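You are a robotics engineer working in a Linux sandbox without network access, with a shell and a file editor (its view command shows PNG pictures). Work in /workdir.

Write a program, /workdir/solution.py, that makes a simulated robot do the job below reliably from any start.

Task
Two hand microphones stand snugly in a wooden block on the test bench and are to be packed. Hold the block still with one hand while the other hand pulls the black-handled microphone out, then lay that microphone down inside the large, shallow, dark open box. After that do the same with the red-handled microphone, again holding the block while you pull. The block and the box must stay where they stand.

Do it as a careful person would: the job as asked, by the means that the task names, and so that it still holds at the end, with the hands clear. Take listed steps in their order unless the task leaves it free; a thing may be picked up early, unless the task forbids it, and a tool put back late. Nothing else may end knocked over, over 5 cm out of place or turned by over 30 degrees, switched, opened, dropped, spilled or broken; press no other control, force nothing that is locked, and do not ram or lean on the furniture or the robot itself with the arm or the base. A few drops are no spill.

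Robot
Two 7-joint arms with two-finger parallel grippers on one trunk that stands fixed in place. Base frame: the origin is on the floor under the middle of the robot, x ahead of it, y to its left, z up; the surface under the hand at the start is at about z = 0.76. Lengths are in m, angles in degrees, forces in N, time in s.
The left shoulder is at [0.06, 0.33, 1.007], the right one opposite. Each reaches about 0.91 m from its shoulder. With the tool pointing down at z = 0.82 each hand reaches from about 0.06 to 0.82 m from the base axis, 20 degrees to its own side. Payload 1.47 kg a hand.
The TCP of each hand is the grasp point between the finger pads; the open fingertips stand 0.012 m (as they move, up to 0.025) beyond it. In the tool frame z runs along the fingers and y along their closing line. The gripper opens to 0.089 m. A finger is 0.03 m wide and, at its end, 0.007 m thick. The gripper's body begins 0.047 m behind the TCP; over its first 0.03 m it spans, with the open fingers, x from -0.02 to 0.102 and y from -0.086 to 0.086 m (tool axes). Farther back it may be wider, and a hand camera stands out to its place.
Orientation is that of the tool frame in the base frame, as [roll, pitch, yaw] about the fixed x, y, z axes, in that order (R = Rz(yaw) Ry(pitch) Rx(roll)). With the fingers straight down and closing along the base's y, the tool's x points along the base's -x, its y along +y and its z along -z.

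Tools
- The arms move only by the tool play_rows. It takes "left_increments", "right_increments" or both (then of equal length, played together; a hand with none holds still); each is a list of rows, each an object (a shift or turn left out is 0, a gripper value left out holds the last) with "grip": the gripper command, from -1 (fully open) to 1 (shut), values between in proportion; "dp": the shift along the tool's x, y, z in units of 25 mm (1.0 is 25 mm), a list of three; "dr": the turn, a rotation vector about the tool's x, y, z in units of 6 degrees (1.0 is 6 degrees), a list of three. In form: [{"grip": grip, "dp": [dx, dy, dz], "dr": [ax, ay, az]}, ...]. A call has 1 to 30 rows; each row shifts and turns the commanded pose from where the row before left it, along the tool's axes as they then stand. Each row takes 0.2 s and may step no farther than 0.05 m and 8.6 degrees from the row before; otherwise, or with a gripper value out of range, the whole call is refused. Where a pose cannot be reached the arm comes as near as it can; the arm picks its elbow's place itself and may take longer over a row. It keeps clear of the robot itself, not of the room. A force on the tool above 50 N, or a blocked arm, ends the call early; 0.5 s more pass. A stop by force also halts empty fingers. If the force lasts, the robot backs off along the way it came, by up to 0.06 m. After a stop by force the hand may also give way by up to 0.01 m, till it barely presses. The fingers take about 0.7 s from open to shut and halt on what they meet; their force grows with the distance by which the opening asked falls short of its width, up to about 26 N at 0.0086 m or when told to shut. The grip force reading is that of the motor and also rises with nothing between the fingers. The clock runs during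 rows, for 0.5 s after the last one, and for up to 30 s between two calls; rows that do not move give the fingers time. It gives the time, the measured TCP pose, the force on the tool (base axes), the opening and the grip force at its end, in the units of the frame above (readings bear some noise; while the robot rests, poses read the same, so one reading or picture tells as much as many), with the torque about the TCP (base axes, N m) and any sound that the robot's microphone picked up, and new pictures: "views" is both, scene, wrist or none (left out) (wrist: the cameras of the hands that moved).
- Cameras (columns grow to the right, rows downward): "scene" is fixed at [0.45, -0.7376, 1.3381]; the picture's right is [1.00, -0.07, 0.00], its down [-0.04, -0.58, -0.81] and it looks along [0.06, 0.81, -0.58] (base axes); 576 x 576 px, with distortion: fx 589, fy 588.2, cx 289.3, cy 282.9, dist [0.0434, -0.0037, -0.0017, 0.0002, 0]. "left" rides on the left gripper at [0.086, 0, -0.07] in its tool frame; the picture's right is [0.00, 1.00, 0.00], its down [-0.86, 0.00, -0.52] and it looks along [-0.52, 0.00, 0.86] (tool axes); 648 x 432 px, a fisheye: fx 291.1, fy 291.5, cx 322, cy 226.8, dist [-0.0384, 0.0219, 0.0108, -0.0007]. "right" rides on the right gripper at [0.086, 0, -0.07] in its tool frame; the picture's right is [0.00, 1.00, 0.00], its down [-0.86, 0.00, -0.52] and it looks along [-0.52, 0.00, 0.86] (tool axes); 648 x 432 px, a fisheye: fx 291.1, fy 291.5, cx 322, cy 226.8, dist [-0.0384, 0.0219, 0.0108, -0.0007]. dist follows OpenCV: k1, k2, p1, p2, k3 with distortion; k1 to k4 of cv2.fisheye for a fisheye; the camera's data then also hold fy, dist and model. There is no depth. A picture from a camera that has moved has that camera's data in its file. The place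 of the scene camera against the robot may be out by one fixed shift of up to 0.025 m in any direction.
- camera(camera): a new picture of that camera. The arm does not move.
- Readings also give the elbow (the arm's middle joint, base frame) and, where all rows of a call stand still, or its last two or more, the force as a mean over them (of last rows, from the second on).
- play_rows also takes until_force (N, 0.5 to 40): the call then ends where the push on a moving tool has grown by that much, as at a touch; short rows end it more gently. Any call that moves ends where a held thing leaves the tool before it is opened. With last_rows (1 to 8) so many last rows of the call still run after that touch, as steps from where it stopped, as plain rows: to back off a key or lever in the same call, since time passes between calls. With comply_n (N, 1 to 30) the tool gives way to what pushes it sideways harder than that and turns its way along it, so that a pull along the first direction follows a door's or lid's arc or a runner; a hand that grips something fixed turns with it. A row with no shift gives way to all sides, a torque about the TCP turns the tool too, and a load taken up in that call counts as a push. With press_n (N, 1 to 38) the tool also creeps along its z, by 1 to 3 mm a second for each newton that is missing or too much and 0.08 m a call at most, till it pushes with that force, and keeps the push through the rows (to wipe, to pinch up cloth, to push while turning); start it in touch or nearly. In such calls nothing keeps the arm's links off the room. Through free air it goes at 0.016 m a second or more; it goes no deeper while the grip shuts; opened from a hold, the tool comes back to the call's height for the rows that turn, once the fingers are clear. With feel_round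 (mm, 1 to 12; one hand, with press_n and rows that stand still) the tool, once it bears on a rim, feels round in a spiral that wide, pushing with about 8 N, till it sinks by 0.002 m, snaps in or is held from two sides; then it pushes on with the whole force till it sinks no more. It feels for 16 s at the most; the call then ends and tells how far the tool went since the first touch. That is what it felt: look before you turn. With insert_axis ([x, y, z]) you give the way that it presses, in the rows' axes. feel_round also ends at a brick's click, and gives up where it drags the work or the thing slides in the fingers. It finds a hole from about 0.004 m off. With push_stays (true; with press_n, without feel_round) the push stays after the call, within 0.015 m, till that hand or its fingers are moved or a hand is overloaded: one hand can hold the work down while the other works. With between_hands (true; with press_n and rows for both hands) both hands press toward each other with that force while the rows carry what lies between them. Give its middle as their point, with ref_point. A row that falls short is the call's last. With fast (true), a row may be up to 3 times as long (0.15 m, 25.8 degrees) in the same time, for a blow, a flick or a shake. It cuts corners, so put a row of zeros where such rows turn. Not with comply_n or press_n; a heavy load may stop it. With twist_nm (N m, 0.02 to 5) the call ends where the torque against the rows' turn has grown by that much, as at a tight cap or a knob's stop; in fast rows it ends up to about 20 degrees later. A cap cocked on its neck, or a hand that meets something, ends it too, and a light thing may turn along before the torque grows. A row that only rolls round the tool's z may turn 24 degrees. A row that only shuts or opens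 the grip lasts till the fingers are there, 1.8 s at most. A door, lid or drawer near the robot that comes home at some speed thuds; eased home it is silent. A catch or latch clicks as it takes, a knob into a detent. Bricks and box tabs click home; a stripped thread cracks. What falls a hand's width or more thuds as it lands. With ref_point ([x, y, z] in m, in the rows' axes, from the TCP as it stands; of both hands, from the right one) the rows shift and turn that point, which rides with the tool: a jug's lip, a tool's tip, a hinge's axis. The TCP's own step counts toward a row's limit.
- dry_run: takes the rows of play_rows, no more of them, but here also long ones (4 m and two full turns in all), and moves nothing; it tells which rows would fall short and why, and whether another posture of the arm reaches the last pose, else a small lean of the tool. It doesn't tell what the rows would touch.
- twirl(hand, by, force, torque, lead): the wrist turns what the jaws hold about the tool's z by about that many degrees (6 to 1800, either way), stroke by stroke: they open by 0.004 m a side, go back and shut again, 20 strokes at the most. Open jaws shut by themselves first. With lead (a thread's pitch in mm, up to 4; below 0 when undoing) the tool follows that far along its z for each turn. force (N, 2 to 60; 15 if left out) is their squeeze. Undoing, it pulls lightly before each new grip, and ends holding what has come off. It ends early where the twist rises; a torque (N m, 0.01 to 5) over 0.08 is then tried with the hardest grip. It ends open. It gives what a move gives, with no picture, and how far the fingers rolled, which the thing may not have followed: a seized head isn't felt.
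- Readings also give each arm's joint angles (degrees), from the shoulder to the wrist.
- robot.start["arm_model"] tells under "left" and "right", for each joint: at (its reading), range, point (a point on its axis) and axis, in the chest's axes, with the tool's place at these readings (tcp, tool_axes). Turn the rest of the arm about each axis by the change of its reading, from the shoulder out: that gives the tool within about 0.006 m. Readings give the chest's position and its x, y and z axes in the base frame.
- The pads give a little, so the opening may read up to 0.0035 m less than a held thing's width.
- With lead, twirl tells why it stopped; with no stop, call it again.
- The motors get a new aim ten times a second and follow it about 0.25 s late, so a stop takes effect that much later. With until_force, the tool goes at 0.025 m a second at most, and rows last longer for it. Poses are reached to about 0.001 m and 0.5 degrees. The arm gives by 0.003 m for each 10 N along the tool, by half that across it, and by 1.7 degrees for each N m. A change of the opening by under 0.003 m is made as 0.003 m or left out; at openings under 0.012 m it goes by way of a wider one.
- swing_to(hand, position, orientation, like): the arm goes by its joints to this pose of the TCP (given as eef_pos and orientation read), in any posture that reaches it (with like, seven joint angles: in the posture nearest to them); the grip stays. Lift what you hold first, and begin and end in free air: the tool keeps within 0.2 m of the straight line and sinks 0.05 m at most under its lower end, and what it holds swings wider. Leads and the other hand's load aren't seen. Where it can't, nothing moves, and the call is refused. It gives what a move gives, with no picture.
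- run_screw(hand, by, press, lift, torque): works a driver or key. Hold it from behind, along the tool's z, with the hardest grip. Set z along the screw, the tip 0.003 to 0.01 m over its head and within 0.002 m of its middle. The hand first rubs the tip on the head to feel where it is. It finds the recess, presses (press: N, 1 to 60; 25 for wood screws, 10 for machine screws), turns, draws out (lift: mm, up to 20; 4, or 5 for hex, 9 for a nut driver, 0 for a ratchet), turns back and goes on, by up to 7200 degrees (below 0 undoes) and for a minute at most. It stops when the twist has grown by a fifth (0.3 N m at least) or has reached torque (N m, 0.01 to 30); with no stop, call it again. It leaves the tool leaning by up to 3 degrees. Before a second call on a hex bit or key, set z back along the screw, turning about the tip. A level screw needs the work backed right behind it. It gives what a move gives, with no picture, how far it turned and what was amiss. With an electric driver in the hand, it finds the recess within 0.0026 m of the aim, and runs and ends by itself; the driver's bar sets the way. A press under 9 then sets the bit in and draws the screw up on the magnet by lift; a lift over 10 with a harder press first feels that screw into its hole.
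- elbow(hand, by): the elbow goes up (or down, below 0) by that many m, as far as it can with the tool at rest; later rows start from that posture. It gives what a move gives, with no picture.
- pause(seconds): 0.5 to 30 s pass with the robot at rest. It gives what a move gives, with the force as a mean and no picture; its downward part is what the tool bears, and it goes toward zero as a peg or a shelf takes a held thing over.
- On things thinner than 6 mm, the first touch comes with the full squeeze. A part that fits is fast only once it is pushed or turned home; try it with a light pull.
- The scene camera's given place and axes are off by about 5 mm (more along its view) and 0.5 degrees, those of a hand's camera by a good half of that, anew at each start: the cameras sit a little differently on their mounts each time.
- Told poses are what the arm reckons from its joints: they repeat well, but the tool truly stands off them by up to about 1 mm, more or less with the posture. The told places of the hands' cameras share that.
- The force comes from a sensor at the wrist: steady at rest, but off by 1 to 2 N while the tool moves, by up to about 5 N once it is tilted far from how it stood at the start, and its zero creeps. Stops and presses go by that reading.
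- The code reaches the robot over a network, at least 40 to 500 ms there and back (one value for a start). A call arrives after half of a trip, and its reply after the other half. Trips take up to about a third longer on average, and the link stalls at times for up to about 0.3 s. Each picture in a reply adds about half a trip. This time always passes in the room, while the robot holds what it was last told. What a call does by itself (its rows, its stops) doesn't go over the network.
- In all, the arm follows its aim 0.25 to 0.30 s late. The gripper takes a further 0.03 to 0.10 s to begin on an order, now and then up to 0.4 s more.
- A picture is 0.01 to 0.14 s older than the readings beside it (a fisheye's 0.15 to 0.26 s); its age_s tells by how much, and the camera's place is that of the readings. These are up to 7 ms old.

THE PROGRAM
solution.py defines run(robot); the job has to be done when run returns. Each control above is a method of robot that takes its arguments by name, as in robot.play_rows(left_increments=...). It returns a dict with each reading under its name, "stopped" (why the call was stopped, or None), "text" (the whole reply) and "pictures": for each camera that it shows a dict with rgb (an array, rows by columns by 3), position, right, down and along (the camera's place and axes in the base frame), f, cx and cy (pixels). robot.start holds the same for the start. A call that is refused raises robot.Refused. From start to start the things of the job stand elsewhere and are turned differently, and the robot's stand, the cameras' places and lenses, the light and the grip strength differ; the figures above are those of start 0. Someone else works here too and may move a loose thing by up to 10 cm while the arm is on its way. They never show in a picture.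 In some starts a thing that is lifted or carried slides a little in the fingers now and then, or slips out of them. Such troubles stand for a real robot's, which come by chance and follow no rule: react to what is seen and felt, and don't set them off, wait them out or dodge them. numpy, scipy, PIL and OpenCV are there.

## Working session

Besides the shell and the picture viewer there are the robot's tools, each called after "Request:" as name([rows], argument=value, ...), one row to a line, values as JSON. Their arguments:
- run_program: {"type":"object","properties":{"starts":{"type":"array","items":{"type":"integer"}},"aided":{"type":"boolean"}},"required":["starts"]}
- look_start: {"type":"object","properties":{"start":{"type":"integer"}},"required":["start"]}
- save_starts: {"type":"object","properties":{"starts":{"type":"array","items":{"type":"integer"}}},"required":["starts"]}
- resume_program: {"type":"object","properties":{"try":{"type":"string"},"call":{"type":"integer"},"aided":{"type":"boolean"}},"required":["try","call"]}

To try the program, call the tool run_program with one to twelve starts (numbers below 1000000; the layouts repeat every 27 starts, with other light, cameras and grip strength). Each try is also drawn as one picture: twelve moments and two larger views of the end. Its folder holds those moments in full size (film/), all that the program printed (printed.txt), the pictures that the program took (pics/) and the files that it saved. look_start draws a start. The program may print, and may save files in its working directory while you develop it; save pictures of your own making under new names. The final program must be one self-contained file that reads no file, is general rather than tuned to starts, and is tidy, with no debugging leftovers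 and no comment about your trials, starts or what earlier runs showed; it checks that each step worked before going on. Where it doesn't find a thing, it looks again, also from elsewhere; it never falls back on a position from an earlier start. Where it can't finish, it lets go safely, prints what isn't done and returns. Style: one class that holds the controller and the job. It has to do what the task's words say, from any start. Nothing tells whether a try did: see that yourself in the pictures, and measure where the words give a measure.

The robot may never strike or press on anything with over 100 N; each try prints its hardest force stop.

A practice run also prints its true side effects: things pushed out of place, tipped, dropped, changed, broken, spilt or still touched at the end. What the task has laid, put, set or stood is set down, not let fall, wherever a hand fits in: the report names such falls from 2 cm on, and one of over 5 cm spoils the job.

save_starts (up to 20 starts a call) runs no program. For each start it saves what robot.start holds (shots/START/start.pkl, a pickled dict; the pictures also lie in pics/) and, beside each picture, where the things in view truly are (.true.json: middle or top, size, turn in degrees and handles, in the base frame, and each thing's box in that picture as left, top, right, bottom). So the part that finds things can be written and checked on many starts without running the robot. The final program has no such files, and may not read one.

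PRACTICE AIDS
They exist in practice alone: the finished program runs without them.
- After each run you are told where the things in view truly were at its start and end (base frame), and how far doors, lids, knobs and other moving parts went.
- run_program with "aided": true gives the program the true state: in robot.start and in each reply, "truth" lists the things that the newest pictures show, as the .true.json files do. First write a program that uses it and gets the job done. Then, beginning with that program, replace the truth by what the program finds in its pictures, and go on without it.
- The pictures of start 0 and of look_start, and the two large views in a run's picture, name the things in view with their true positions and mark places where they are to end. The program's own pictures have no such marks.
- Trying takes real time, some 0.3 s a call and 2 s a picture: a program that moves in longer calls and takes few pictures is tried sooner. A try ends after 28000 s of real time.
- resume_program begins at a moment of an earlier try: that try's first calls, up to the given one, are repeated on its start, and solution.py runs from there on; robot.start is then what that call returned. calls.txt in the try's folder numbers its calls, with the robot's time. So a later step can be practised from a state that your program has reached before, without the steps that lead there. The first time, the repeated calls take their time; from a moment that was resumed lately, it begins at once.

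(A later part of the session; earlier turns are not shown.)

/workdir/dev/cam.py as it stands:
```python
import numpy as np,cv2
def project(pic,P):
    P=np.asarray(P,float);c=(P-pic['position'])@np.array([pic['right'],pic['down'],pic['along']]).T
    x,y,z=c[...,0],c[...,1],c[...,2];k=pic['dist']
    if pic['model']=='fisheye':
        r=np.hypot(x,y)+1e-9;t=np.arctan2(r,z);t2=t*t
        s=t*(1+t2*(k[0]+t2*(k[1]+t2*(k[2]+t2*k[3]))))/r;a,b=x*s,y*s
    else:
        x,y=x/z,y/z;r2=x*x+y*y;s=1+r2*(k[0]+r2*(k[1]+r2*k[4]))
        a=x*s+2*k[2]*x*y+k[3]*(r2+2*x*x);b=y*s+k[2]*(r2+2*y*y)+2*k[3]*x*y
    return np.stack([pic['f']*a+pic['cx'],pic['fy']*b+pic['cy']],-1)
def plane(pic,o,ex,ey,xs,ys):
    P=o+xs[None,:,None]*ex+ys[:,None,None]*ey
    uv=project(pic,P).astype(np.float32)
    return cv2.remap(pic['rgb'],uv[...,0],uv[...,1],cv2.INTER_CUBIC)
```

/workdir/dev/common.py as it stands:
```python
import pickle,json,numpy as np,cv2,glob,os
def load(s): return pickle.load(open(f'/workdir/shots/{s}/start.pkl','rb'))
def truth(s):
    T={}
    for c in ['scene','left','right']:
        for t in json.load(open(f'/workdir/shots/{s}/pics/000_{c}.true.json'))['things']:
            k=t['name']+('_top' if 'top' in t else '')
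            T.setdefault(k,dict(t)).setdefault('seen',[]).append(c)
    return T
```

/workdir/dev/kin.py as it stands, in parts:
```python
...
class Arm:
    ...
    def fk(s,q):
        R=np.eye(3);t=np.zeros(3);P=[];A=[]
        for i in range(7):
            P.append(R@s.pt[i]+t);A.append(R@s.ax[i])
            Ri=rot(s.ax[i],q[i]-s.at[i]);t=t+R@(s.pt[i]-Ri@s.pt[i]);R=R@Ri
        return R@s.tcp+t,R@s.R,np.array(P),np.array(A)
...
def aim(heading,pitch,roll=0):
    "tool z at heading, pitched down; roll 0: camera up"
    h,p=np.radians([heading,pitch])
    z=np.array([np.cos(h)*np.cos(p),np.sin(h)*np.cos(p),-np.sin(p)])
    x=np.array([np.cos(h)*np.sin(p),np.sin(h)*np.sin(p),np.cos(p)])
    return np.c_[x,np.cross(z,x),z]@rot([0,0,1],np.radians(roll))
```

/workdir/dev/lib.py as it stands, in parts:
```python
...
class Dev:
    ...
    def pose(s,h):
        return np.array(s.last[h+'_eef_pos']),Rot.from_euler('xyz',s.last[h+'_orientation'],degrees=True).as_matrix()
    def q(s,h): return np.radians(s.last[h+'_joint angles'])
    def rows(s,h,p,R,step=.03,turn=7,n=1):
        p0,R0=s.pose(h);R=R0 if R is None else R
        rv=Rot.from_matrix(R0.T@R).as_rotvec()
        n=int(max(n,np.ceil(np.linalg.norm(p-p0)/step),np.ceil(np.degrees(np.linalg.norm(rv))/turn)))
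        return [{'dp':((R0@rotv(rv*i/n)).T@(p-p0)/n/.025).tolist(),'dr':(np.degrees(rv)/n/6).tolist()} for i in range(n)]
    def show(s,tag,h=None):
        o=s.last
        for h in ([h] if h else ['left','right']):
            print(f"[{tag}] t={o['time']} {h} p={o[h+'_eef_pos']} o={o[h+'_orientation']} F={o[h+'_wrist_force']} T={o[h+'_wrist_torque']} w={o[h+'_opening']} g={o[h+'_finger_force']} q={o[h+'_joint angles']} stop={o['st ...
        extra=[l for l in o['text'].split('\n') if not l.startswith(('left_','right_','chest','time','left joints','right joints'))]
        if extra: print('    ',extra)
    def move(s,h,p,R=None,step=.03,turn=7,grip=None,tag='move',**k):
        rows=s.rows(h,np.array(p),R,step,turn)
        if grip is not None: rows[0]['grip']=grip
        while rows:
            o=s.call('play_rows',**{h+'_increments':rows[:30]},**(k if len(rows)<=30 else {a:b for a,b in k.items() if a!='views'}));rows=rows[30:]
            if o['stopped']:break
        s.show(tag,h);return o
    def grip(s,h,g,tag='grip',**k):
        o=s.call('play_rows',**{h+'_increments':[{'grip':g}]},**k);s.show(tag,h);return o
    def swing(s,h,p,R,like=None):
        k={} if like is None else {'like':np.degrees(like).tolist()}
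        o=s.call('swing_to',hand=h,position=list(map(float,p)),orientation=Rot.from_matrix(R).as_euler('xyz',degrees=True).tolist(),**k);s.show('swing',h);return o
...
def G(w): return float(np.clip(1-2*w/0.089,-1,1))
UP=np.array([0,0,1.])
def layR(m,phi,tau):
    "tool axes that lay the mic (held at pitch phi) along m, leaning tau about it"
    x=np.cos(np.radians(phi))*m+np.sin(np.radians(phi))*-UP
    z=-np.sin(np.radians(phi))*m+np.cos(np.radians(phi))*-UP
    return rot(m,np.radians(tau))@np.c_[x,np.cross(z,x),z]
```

View /workdir/runs/005_start25/film.png

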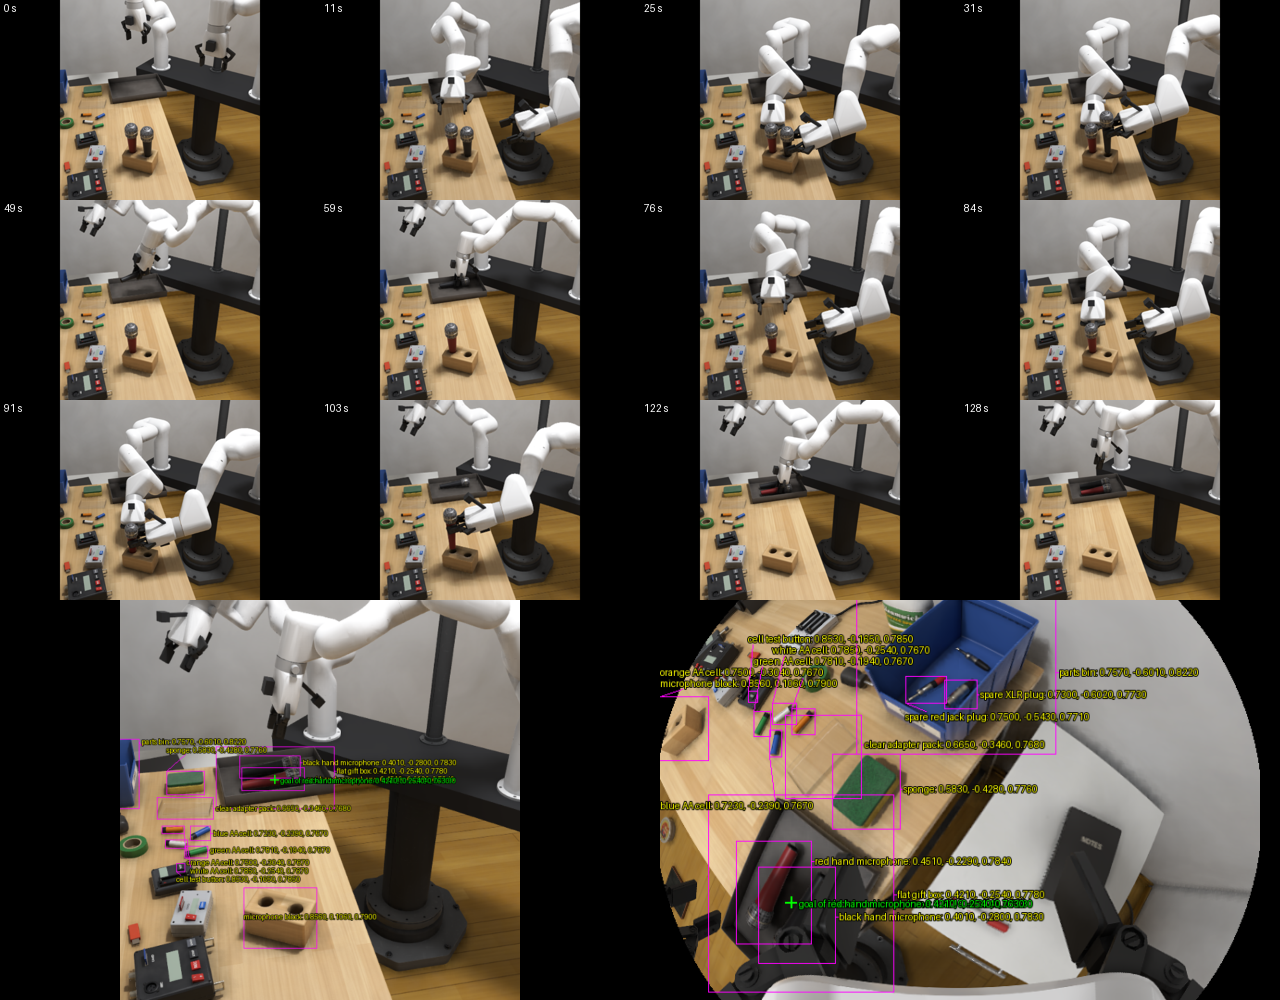

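```bash
cd /workdir/dev; python3 -c "
from common import *
np.set_printoptions(suppress=True,linewidth=200)
for s in range(40):
    d=load(s);print(s,np.round(d['left_joint angles']).astype(int),d['left_elbow'],np.round(d['right_joint angles']).astype(int),d['right_elbow'])
"
cat > t4.py <<'E'
from common import *
np.set_printoptions(suppress=True,precision=3)
# box in bench frame (origin block centre; a along bench, b into bench)
A=np.array([1,1])/2**.5;Bv=np.array([1,-1])/2**.5
for s in range(27):
    T=truth(s);c=np.array(T['microphone block']['centre'][:2]);x=np.array(T['flat gift box']['centre'][:2])
    print(s,np.array([(x-c)@A,(x-c)@Bv]),(T['flat gift box']['yaw']-45+90)%180-90,end=' | ')
E
python3 t4.py; python3 -c "
from common import *
from cam import *
pic=load(13)['pictures']['right'];A=np.array([1,1,0])/2**.5;B=np.array([1,-1,0])/2**.5
xs=np.arange(-.8,.3,.002);ys=np.arange(-.3,.4,.002)
I=plane(pic,np.array([.82,.142,.76]),A,B,xs,ys).copy()
for i in range(0,550,50):cv2.line(I,(i,0),(i,350),(0,255,255),1);cv2.putText(I,'%.1f'%xs[i],(i,340),0,.4,(255,0,0))
for i in range(0,350,50):cv2.line(I,(0,i),(550,i),(0,255,255),1);cv2.putText(I,'%.1f'%ys[i],(0,i+12),0,.4,(255,0,0))
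cv2.imwrite('z.png',I[:,:,::-1])"
```

```text
0 [  73  -23  -43  123  -16   75 -144] [0.0701, 0.418, 1.291] [  66  -19  -39  126  -12   69 -146] [0.068, -0.394, 1.2981]
1 [  94  -41  -57  125  -34   82 -129] [0.1159, 0.4991, 1.2459] [  48  -16  -10  113   -3   83 -141] [0.0469, -0.358, 1.3029]
2 [  74  -31  -50  129  -24   73 -145] [0.0651, 0.4572, 1.276] [  47   -8  -18  118   -3   70 -150] [0.077, -0.335, 1.3041]
3 [  64  -28  -25  121  -12   85 -138] [0.0371, 0.4268, 1.2871] [  61  -34  -23  122  -13   90 -139] [0.018, -0.4489, 1.277]
4 [  94  -40  -52  116  -30   91 -131] [0.111, 0.4892, 1.2529] [  45   -8  -16  118   -2   70 -150] [0.0781, -0.333, 1.304]
5 [  94  -43  -66  105  -39   95 -148] [0.1218, 0.511, 1.2349] [  41   -8  -12  118   -2   70 -150] [0.077, -0.3301, 1.3039]
6 [  48  -10  -18  111   -3   78 -150] [0.0721, 0.341, 1.3039] [  61  -32  -24  122  -12   88 -139] [0.0239, -0.438, 1.282]
7 [  92  -44  -54  125  -34   85 -130] [0.108, 0.5089, 1.2402] [  26   -4    4  107    0   77 -149] [0.086, -0.3132, 1.303]
8 [  72  -25  -42  120  -17   80 -144] [0.066, 0.427, 1.2879] [  66  -20  -36  117  -12   79 -147] [0.064, -0.3951, 1.2971]
9 [  67  -35  -27  122  -15   90 -136] [0.0319, 0.4578, 1.274] [  61  -29  -23  122  -11   85 -139] [0.031, -0.4261, 1.2868]
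10 [  58  -20  -19  114   -6   85 -140] [0.047, 0.3831, 1.2999] [  66  -17  -35  114  -10   79 -147] [0.0701, -0.382, 1.3]
11 [  73  -22  -43  123  -16   74 -144] [0.073, 0.412, 1.293] [  66  -21  -37  121  -13   77 -146] [0.0621, -0.4031, 1.2951]
12 [  72  -26  -42  120  -17   80 -143] [0.0649, 0.429, 1.2881] [  57  -21  -19  117   -6   83 -140] [0.0431, -0.3869, 1.2991]
13 [  44   -9  -32  118   -5   70 -166] [0.0771, 0.3521, 1.303] [  66  -16  -35  114  -10   79 -147] [0.0708, -0.38, 1.2998]
14 [  43   -8  -30  117   -4   70 -165] [0.0791, 0.3478, 1.304] [  59  -24  -21  120   -8   82 -139] [0.038, -0.4009, 1.2949]
15 [  30   -6  -16  118   -2   68 -164] [0.0819, 0.333, 1.3041] [  66  -18  -38  123  -12   72 -146] [0.069, -0.39, 1.2979]
16 [  92  -41  -64  120  -36   82 -140] [0.113, 0.5008, 1.2451] [  58  -24  -20  118   -8   85 -140] [0.036, -0.403, 1.2951]
17 [  71  -31  -40  121  -20   84 -143] [0.054, 0.4512, 1.2789] [  66  -23  -38  124  -14   75 -146] [0.058, -0.4131, 1.2931]
18 [  28  -16   -4  118   -1   78 -156] [0.0338, 0.348, 1.303] [  48  -16  -10  112   -3   84 -141] [0.045, -0.36, 1.303]
19 [  71  -31  -39  116  -19   90 -144] [0.0532, 0.45, 1.279] [  65  -13  -35  116   -8   76 -147] [0.077, -0.3648, 1.3019]
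20 [  28  -15   -4  120   -1   75 -156] [0.0402, 0.3449, 1.3041] [  45   -8  -16  120   -2   67 -150] [0.0778, -0.3329, 1.3041]
21 [  68  -37  -40  126  -23   85 -143] [0.038, 0.4779, 1.2641] [  67  -14  -38  123   -9   68 -147] [0.0779, -0.3709, 1.3011]
22 [  63  -39  -35  124  -21   90 -146] [0.018, 0.479, 1.261] [  55  -10  -25  115   -5   74 -149] [0.0751, -0.348, 1.304]
23 [  87  -49  -54  115  -38   98 -140] [0.0919, 0.5342, 1.222] [  23    0    4  106    0   73 -153] [0.1091, -0.305, 1.3]
24 [  42  -25  -20  123   -8   81 -155] [0.0139, 0.396, 1.294] [  40   -7  -11  115   -1   72 -150] [0.0769, -0.329, 1.3041]
25 [  75  -19  -48  117  -15   76 -148] [0.081, 0.4019, 1.2951] [  88  -36  -54  116  -28   87 -138] [0.0979, -0.4799, 1.2609]
26 [  50  -28  -16  122   -7   85 -143] [0.0121, 0.41, 1.29] [  67  -18  -39  125  -12   69 -146] [0.0709, -0.3881, 1.299]
27 [  73  -23  -42  118  -15   80 -144] [0.071, 0.4141, 1.292] [  47   -9  -19  120   -3   68 -150] [0.0762, -0.3382, 1.304]
28 [  74  -24  -48  122  -18   76 -147] [0.072, 0.4271, 1.2882] [  58  -22  -20  115   -7   86 -140] [0.0431, -0.3911, 1.2981]
29 [ 108  -40  -70  112  -37   86 -133] [0.16, 0.4799, 1.2441] [  50  -18  -12  117   -4   80 -141] [0.0431, -0.3668, 1.302]
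30 [  75  -17  -47  110  -12   82 -149] [0.084, 0.3879, 1.2979] [  58  -23  -20  118   -8   84 -140] [0.038, -0.3998, 1.296]
31 [  94  -37  -66  118  -34   81 -140] [0.1201, 0.4861, 1.2528] [  65  -12  -36  122   -8   68 -147] [0.08, -0.3608, 1.3021]
32 [  95  -36  -52  110  -28   93 -133] [0.115, 0.4712, 1.2631] [  26   -4    4  113    0   72 -150] [0.0867, -0.3132, 1.303]
33 [  51  -28  -16  120   -8   87 -143] [0.0111, 0.413, 1.289] [  66  -25  -38  127  -16   74 -146] [0.0539, -0.422, 1.29]
34 [  60  -32  -23  121  -12   89 -139] [0.021, 0.439, 1.281] [  57  -22  -19  118   -7   83 -140] [0.0399, -0.392, 1.2971]
35 [  93  -38  -51  112  -29   94 -132] [0.109, 0.4828, 1.2579] [  45   -8  -16  114   -2   75 -150] [0.0748, -0.335, 1.3039]
36 [  60  -31  -23  120  -12   89 -139] [0.022, 0.436, 1.282] [  61  -28  -23  120  -11   86 -139] [0.0318, -0.424, 1.288]
37 [  47  -10  -19  116   -3   73 -150] [0.0711, 0.343, 1.304] [  66  -19  -36  116  -11   80 -147] [0.0662, -0.391, 1.2979]
38 [  73  -22  -43  122  -16   76 -144] [0.072, 0.4141, 1.292] [  61  -27  -23  119  -10   86 -139] [0.035, -0.419, 1.29]
39 [  63  -27  -24  119  -11   86 -138] [0.0382, 0.422, 1.289] [  91  -38  -52  118  -29   89 -133] [0.1049, -0.4839, 1.258]
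0 [-0.435 -0.016] -3.0 | 1 [-0.422 -0.049] 12.0 | 2 [-0.301 -0.057] -3.0 | 3 [-0.301 -0.04 ] 7.0 | 4 [-0.321 -0.058] 6.0 | 5 [-0.314 -0.059] 9.0 | 6 [-0.465 -0.021] 5.0 | 7 [-0.402 -0.031] -1.0 | 8 [-0.304 -0.045] -16.0 | 9 [-0.415 -0.033] 3.0 | 10 [-0.325 -0.049] 4.0 | 11 [-0.388 -0.032] -2.0 | 12 [-0.305 -0.057] -1.0 | 13 [-0.297 -0.034] 6.0 | 14 [-0.368 -0.061] -7.0 | 15 [-0.276 -0.055] 16.0 | 16 [-0.39  -0.064] 6.0 | 17 [-0.564 -0.025] -8.0 | 18 [-0.457 -0.052] -17.0 | 19 [-0.233 -0.078] 2.0 | 20 [-0.57  -0.025] -5.0 | 21 [-0.239 -0.054] 12.0 | 22 [-0.547 -0.08 ] -1.0 | 23 [-0.4   -0.055] 12.0 | 24 [-0.413 -0.037] -10.0 | 25 [-0.562 -0.053] -86.0 | 26 [-0.426 -0.053] 89.0 | 
```

View /workdir/dev/z.png

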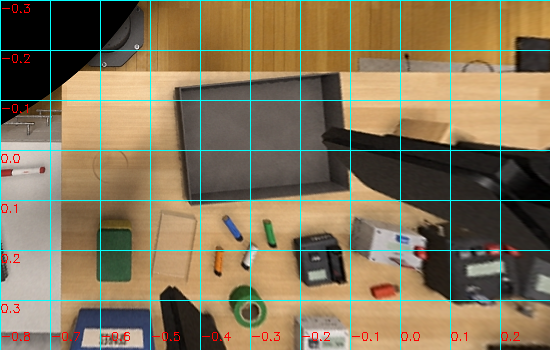

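```bash
cd /workdir/dev; cat > e4.py <<'E'
SH={'left':np.array([.06,.33,1.007]),'right':np.array([.06,-.33,1.007])}
def slack(h,p,R):
    v=p-.247*R[:,2]-SH[h];a=v@R[:,2];b=np.linalg.norm(v-a*R[:,2])
    return .649-np.hypot(a,b-.076)
class Job(Dev):
    prev={}
    def call(s,name,**k):
        o=Dev.call(s,name,**k)
        if 'truth' in o and name!='dry_run':
            for t in o['truth']:
                n=t['name']
                if 'top' in t: continue
                if n in('microphone block','flat gift box') or 'AA' in n or n=='sponge':
                    v=np.r_[t['centre'],t.get('yaw',0)/1000]
                    if n in s.prev and np.abs(v-s.prev[n]).max()>.0025: print('!!MOVED',n,s.prev[n],v,'t',s.last['time'],s.last['left_eef_pos'],s.last['right_eef_pos'])
                    s.prev[n]=v
                if s.held and n.startswith(s.held[1]+' hand'):
                    p,R=s.pose(s.held[0]);print('   inhand',np.round(R.T@(np.array(t['centre'])-p),4),t['tilt'],'tool tilt',round(np.degrees(np.arccos((R@[np.cos(.349),0,-np.sin(.349)])[2]))),'w',s.last[s.held[0]+'_opening'],'t',s.last['time'])
        for h in SH:
            P=s.arm[h].fk(s.q(h))[2];s.low=min(s.low,(round(P[4][2],3),h,s.last['time']),(round(P[3][2],3),h+'elbow',s.last['time']))
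        return o
    def go(s,h,p,R,**k):
        o=s.move(h,p,R,**k);pp,RR=s.pose(h)
        if np.linalg.norm(pp-p)>.004 or (o['stopped']):print('!!SHORT',h,np.round(pp-p,3),o['stopped'])
    def stage(s,h):
        p,R=s.pose(h)
        if p[2]<1.03:s.go(h,p+(1.05-p[2])*UP,R)
        if h=='left': s.swing(h,[.55,.30,1.07],aim(-30,30),np.radians([10,15,-15,115,130,40,-125]))
        else: s.swing(h,[.55,-.22,1.07],aim(25,30),np.radians([25,15,-15,115,140,40,-125]))
    def lay(s,h,k,sg):
        s.call('camera',camera='scene');T=s.truth()
        B=np.array(T['flat gift box_top']['top']);b=np.radians(T['flat gift box']['yaw']);m0=np.array([np.cos(b),np.sin(b),0]);side=np.cross(UP,m0);side*=np.sign(side@[1,-.2,0])
        C=[];R0=s.pose(h)[1]
        for m in (m0,-m0):
            for tau in (0,-10,10,-20,20,-30,30):
                R=layR(m,20,tau);P=B-sg*.037*side+.008*m;P[2]=.783;p=P-.012*R[:,2]
                sl=min(slack(h,p,R),slack(h,p+.1*UP,R))
                if sl>.015:C.append((abs(tau)*3+np.degrees(Rot.from_matrix(R0.T@R).magnitude()),tau,p,R,sl))
        for c,tau,p,R,sl in sorted(C,key=lambda c:c[0]):
            t=s.r.dry_run(**{h+'_increments':s.rows(h,p+.1*UP,R,step=.05,turn=10)+[{'dp':(R.T@-UP*4.2).tolist()}]})['text'];print(round(c),tau,round(sl,3),t[:150])
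            if t.startswith('every'):break
        else: print('!!NOPLAN');return
        s.go(h,p+.1*UP,R,step=.02,turn=5,tag='carry');s.call('pause',seconds=.5);s.call('camera',camera=h)
        s.call('camera',camera='scene')
        T=s.truth();p=p+np.array(T['flat gift box_top']['top'])-B
        s.go(h,p+.025*UP,R,step=.02);s.call('camera',camera=h)
        s.move(h,p-.01*UP,R,step=.003,until_force=2.5,tag='down');s.call('camera',camera=h)
        s.held=None
        s.grip(h,G(.052))
        s.go(h,p+.15*UP,R,step=.02);s.call('camera',camera=h)
        print({k:(v['centre'],v['tilt']) for k,v in s.truth().items() if 'hand mic' in k})
    def block(s,h):
        s.call('camera',camera=h);T=s.truth()
        c=np.array(T['microphone block']['centre']);c[2]=0
        a=np.radians(T['microphone block']['yaw']);u=np.array([np.cos(a),np.sin(a),0])
        return c,u,np.cross(UP,u),np.degrees(a)
    def pull(s,h,k,K,R):
        s.go(h,K-.08*R[:,2],R,grip=G(.047));s.call('camera',camera=h)
        s.go(h,K-.012*R[:,2],R,step=.015)
        s.grip(h,1);s.held=(h,k);s.call('camera',camera=h)
        s.go(h,s.pose(h)[0]+.065*UP,R,step=.008,tag='pull');s.call('camera',camera=h)
    def run(s):
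        s.held=None;s.low=(9,)
        s.stage('left');s.stage('right');s.call('camera',camera='right')
        c,u,n,H=s.block('left')
        RL=aim(H,20);pl=c-.055*u+.805*UP;RR=aim(H+90,20)
        sl=slack('left',pl,RL),slack('right',c-.03*u+.866*UP-.012*RR[:,2],RR);print('slack',sl)
        if min(sl)>.008:
            s.go('right',c+.9*UP-.14*RR[:,2],RR);s.block('right')
            s.go('left',pl-.06*RL[:,2]+.03*UP,RL)
            c,u,n,H=s.block('left');RL=aim(H,20);pl=c-.055*u+.805*UP;RR=aim(H+90,20)
            s.go('left',pl-.05*RL[:,2],RL);s.go('left',pl,RL,step=.015);s.grip('left',1)
            for k,sg in (('black',-1),('red',1)):
                if k=='red':s.stage('right')
                s.pull('right',k,c+sg*.03*u+.866*UP,RR)
                s.go('right',s.pose('right')[0]-.07*n,RR,step=.02)
                s.lay('right',k,sg)
            s.grip('left',-1);s.go('left',pl-.08*RL[:,2],RL,step=.015)
        else:
            for k,sg,zg,hd in (('black',-1,.866,30),('red',1,.870,25)):
                if k=='red':s.stage('left');s.stage('right')
                RR=aim(H+110,25);RL=aim(H+hd,20)
                s.go('left',c+sg*.03*u+zg*UP-.15*RL[:,2],RL);s.block('left')
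                pr=c+.046*u-.026*n+.82*UP-.0245*RR[:,2]+.015*RR[:,0]
                s.go('right',pr-.08*RR[:,2]+.02*UP,RR)
                c,u,n,H=s.block('right')
                pr=c+.046*u-.026*n+.82*UP-.0245*RR[:,2]+.015*RR[:,0]
                s.grip('right',1)
                s.go('right',pr+.012*UP,RR)
                s.move('right',pr-.01*UP,RR,until_force=4,step=.005)
                s.call('play_rows',right_increments=[{}]*8,press_n=12,comply_n=3,push_stays=True,insert_axis=(RR.T@-UP).tolist(),views='both');s.show('press','right')
                s.pull('left',k,c+sg*.03*u+zg*UP,RL);s.show('press','right');s.call('camera',camera='right')
                s.go('right',s.pose('right')[0]+.01*UP-.06*RR[:,2],RR,step=.02)
                s.go('right',np.array([.5,-.55,1.08]),aim(-15,35),grip=-1)
                s.go('left',s.pose('left')[0]-.05*n-.02*u,RL,step=.02)
                s.lay('left',k,sg)
        print('lowest',s.low)
def run(robot): Job(robot).run()
E
cat kin.py lib.py e4.py > ../solution.py
```

```text
(no output)
```

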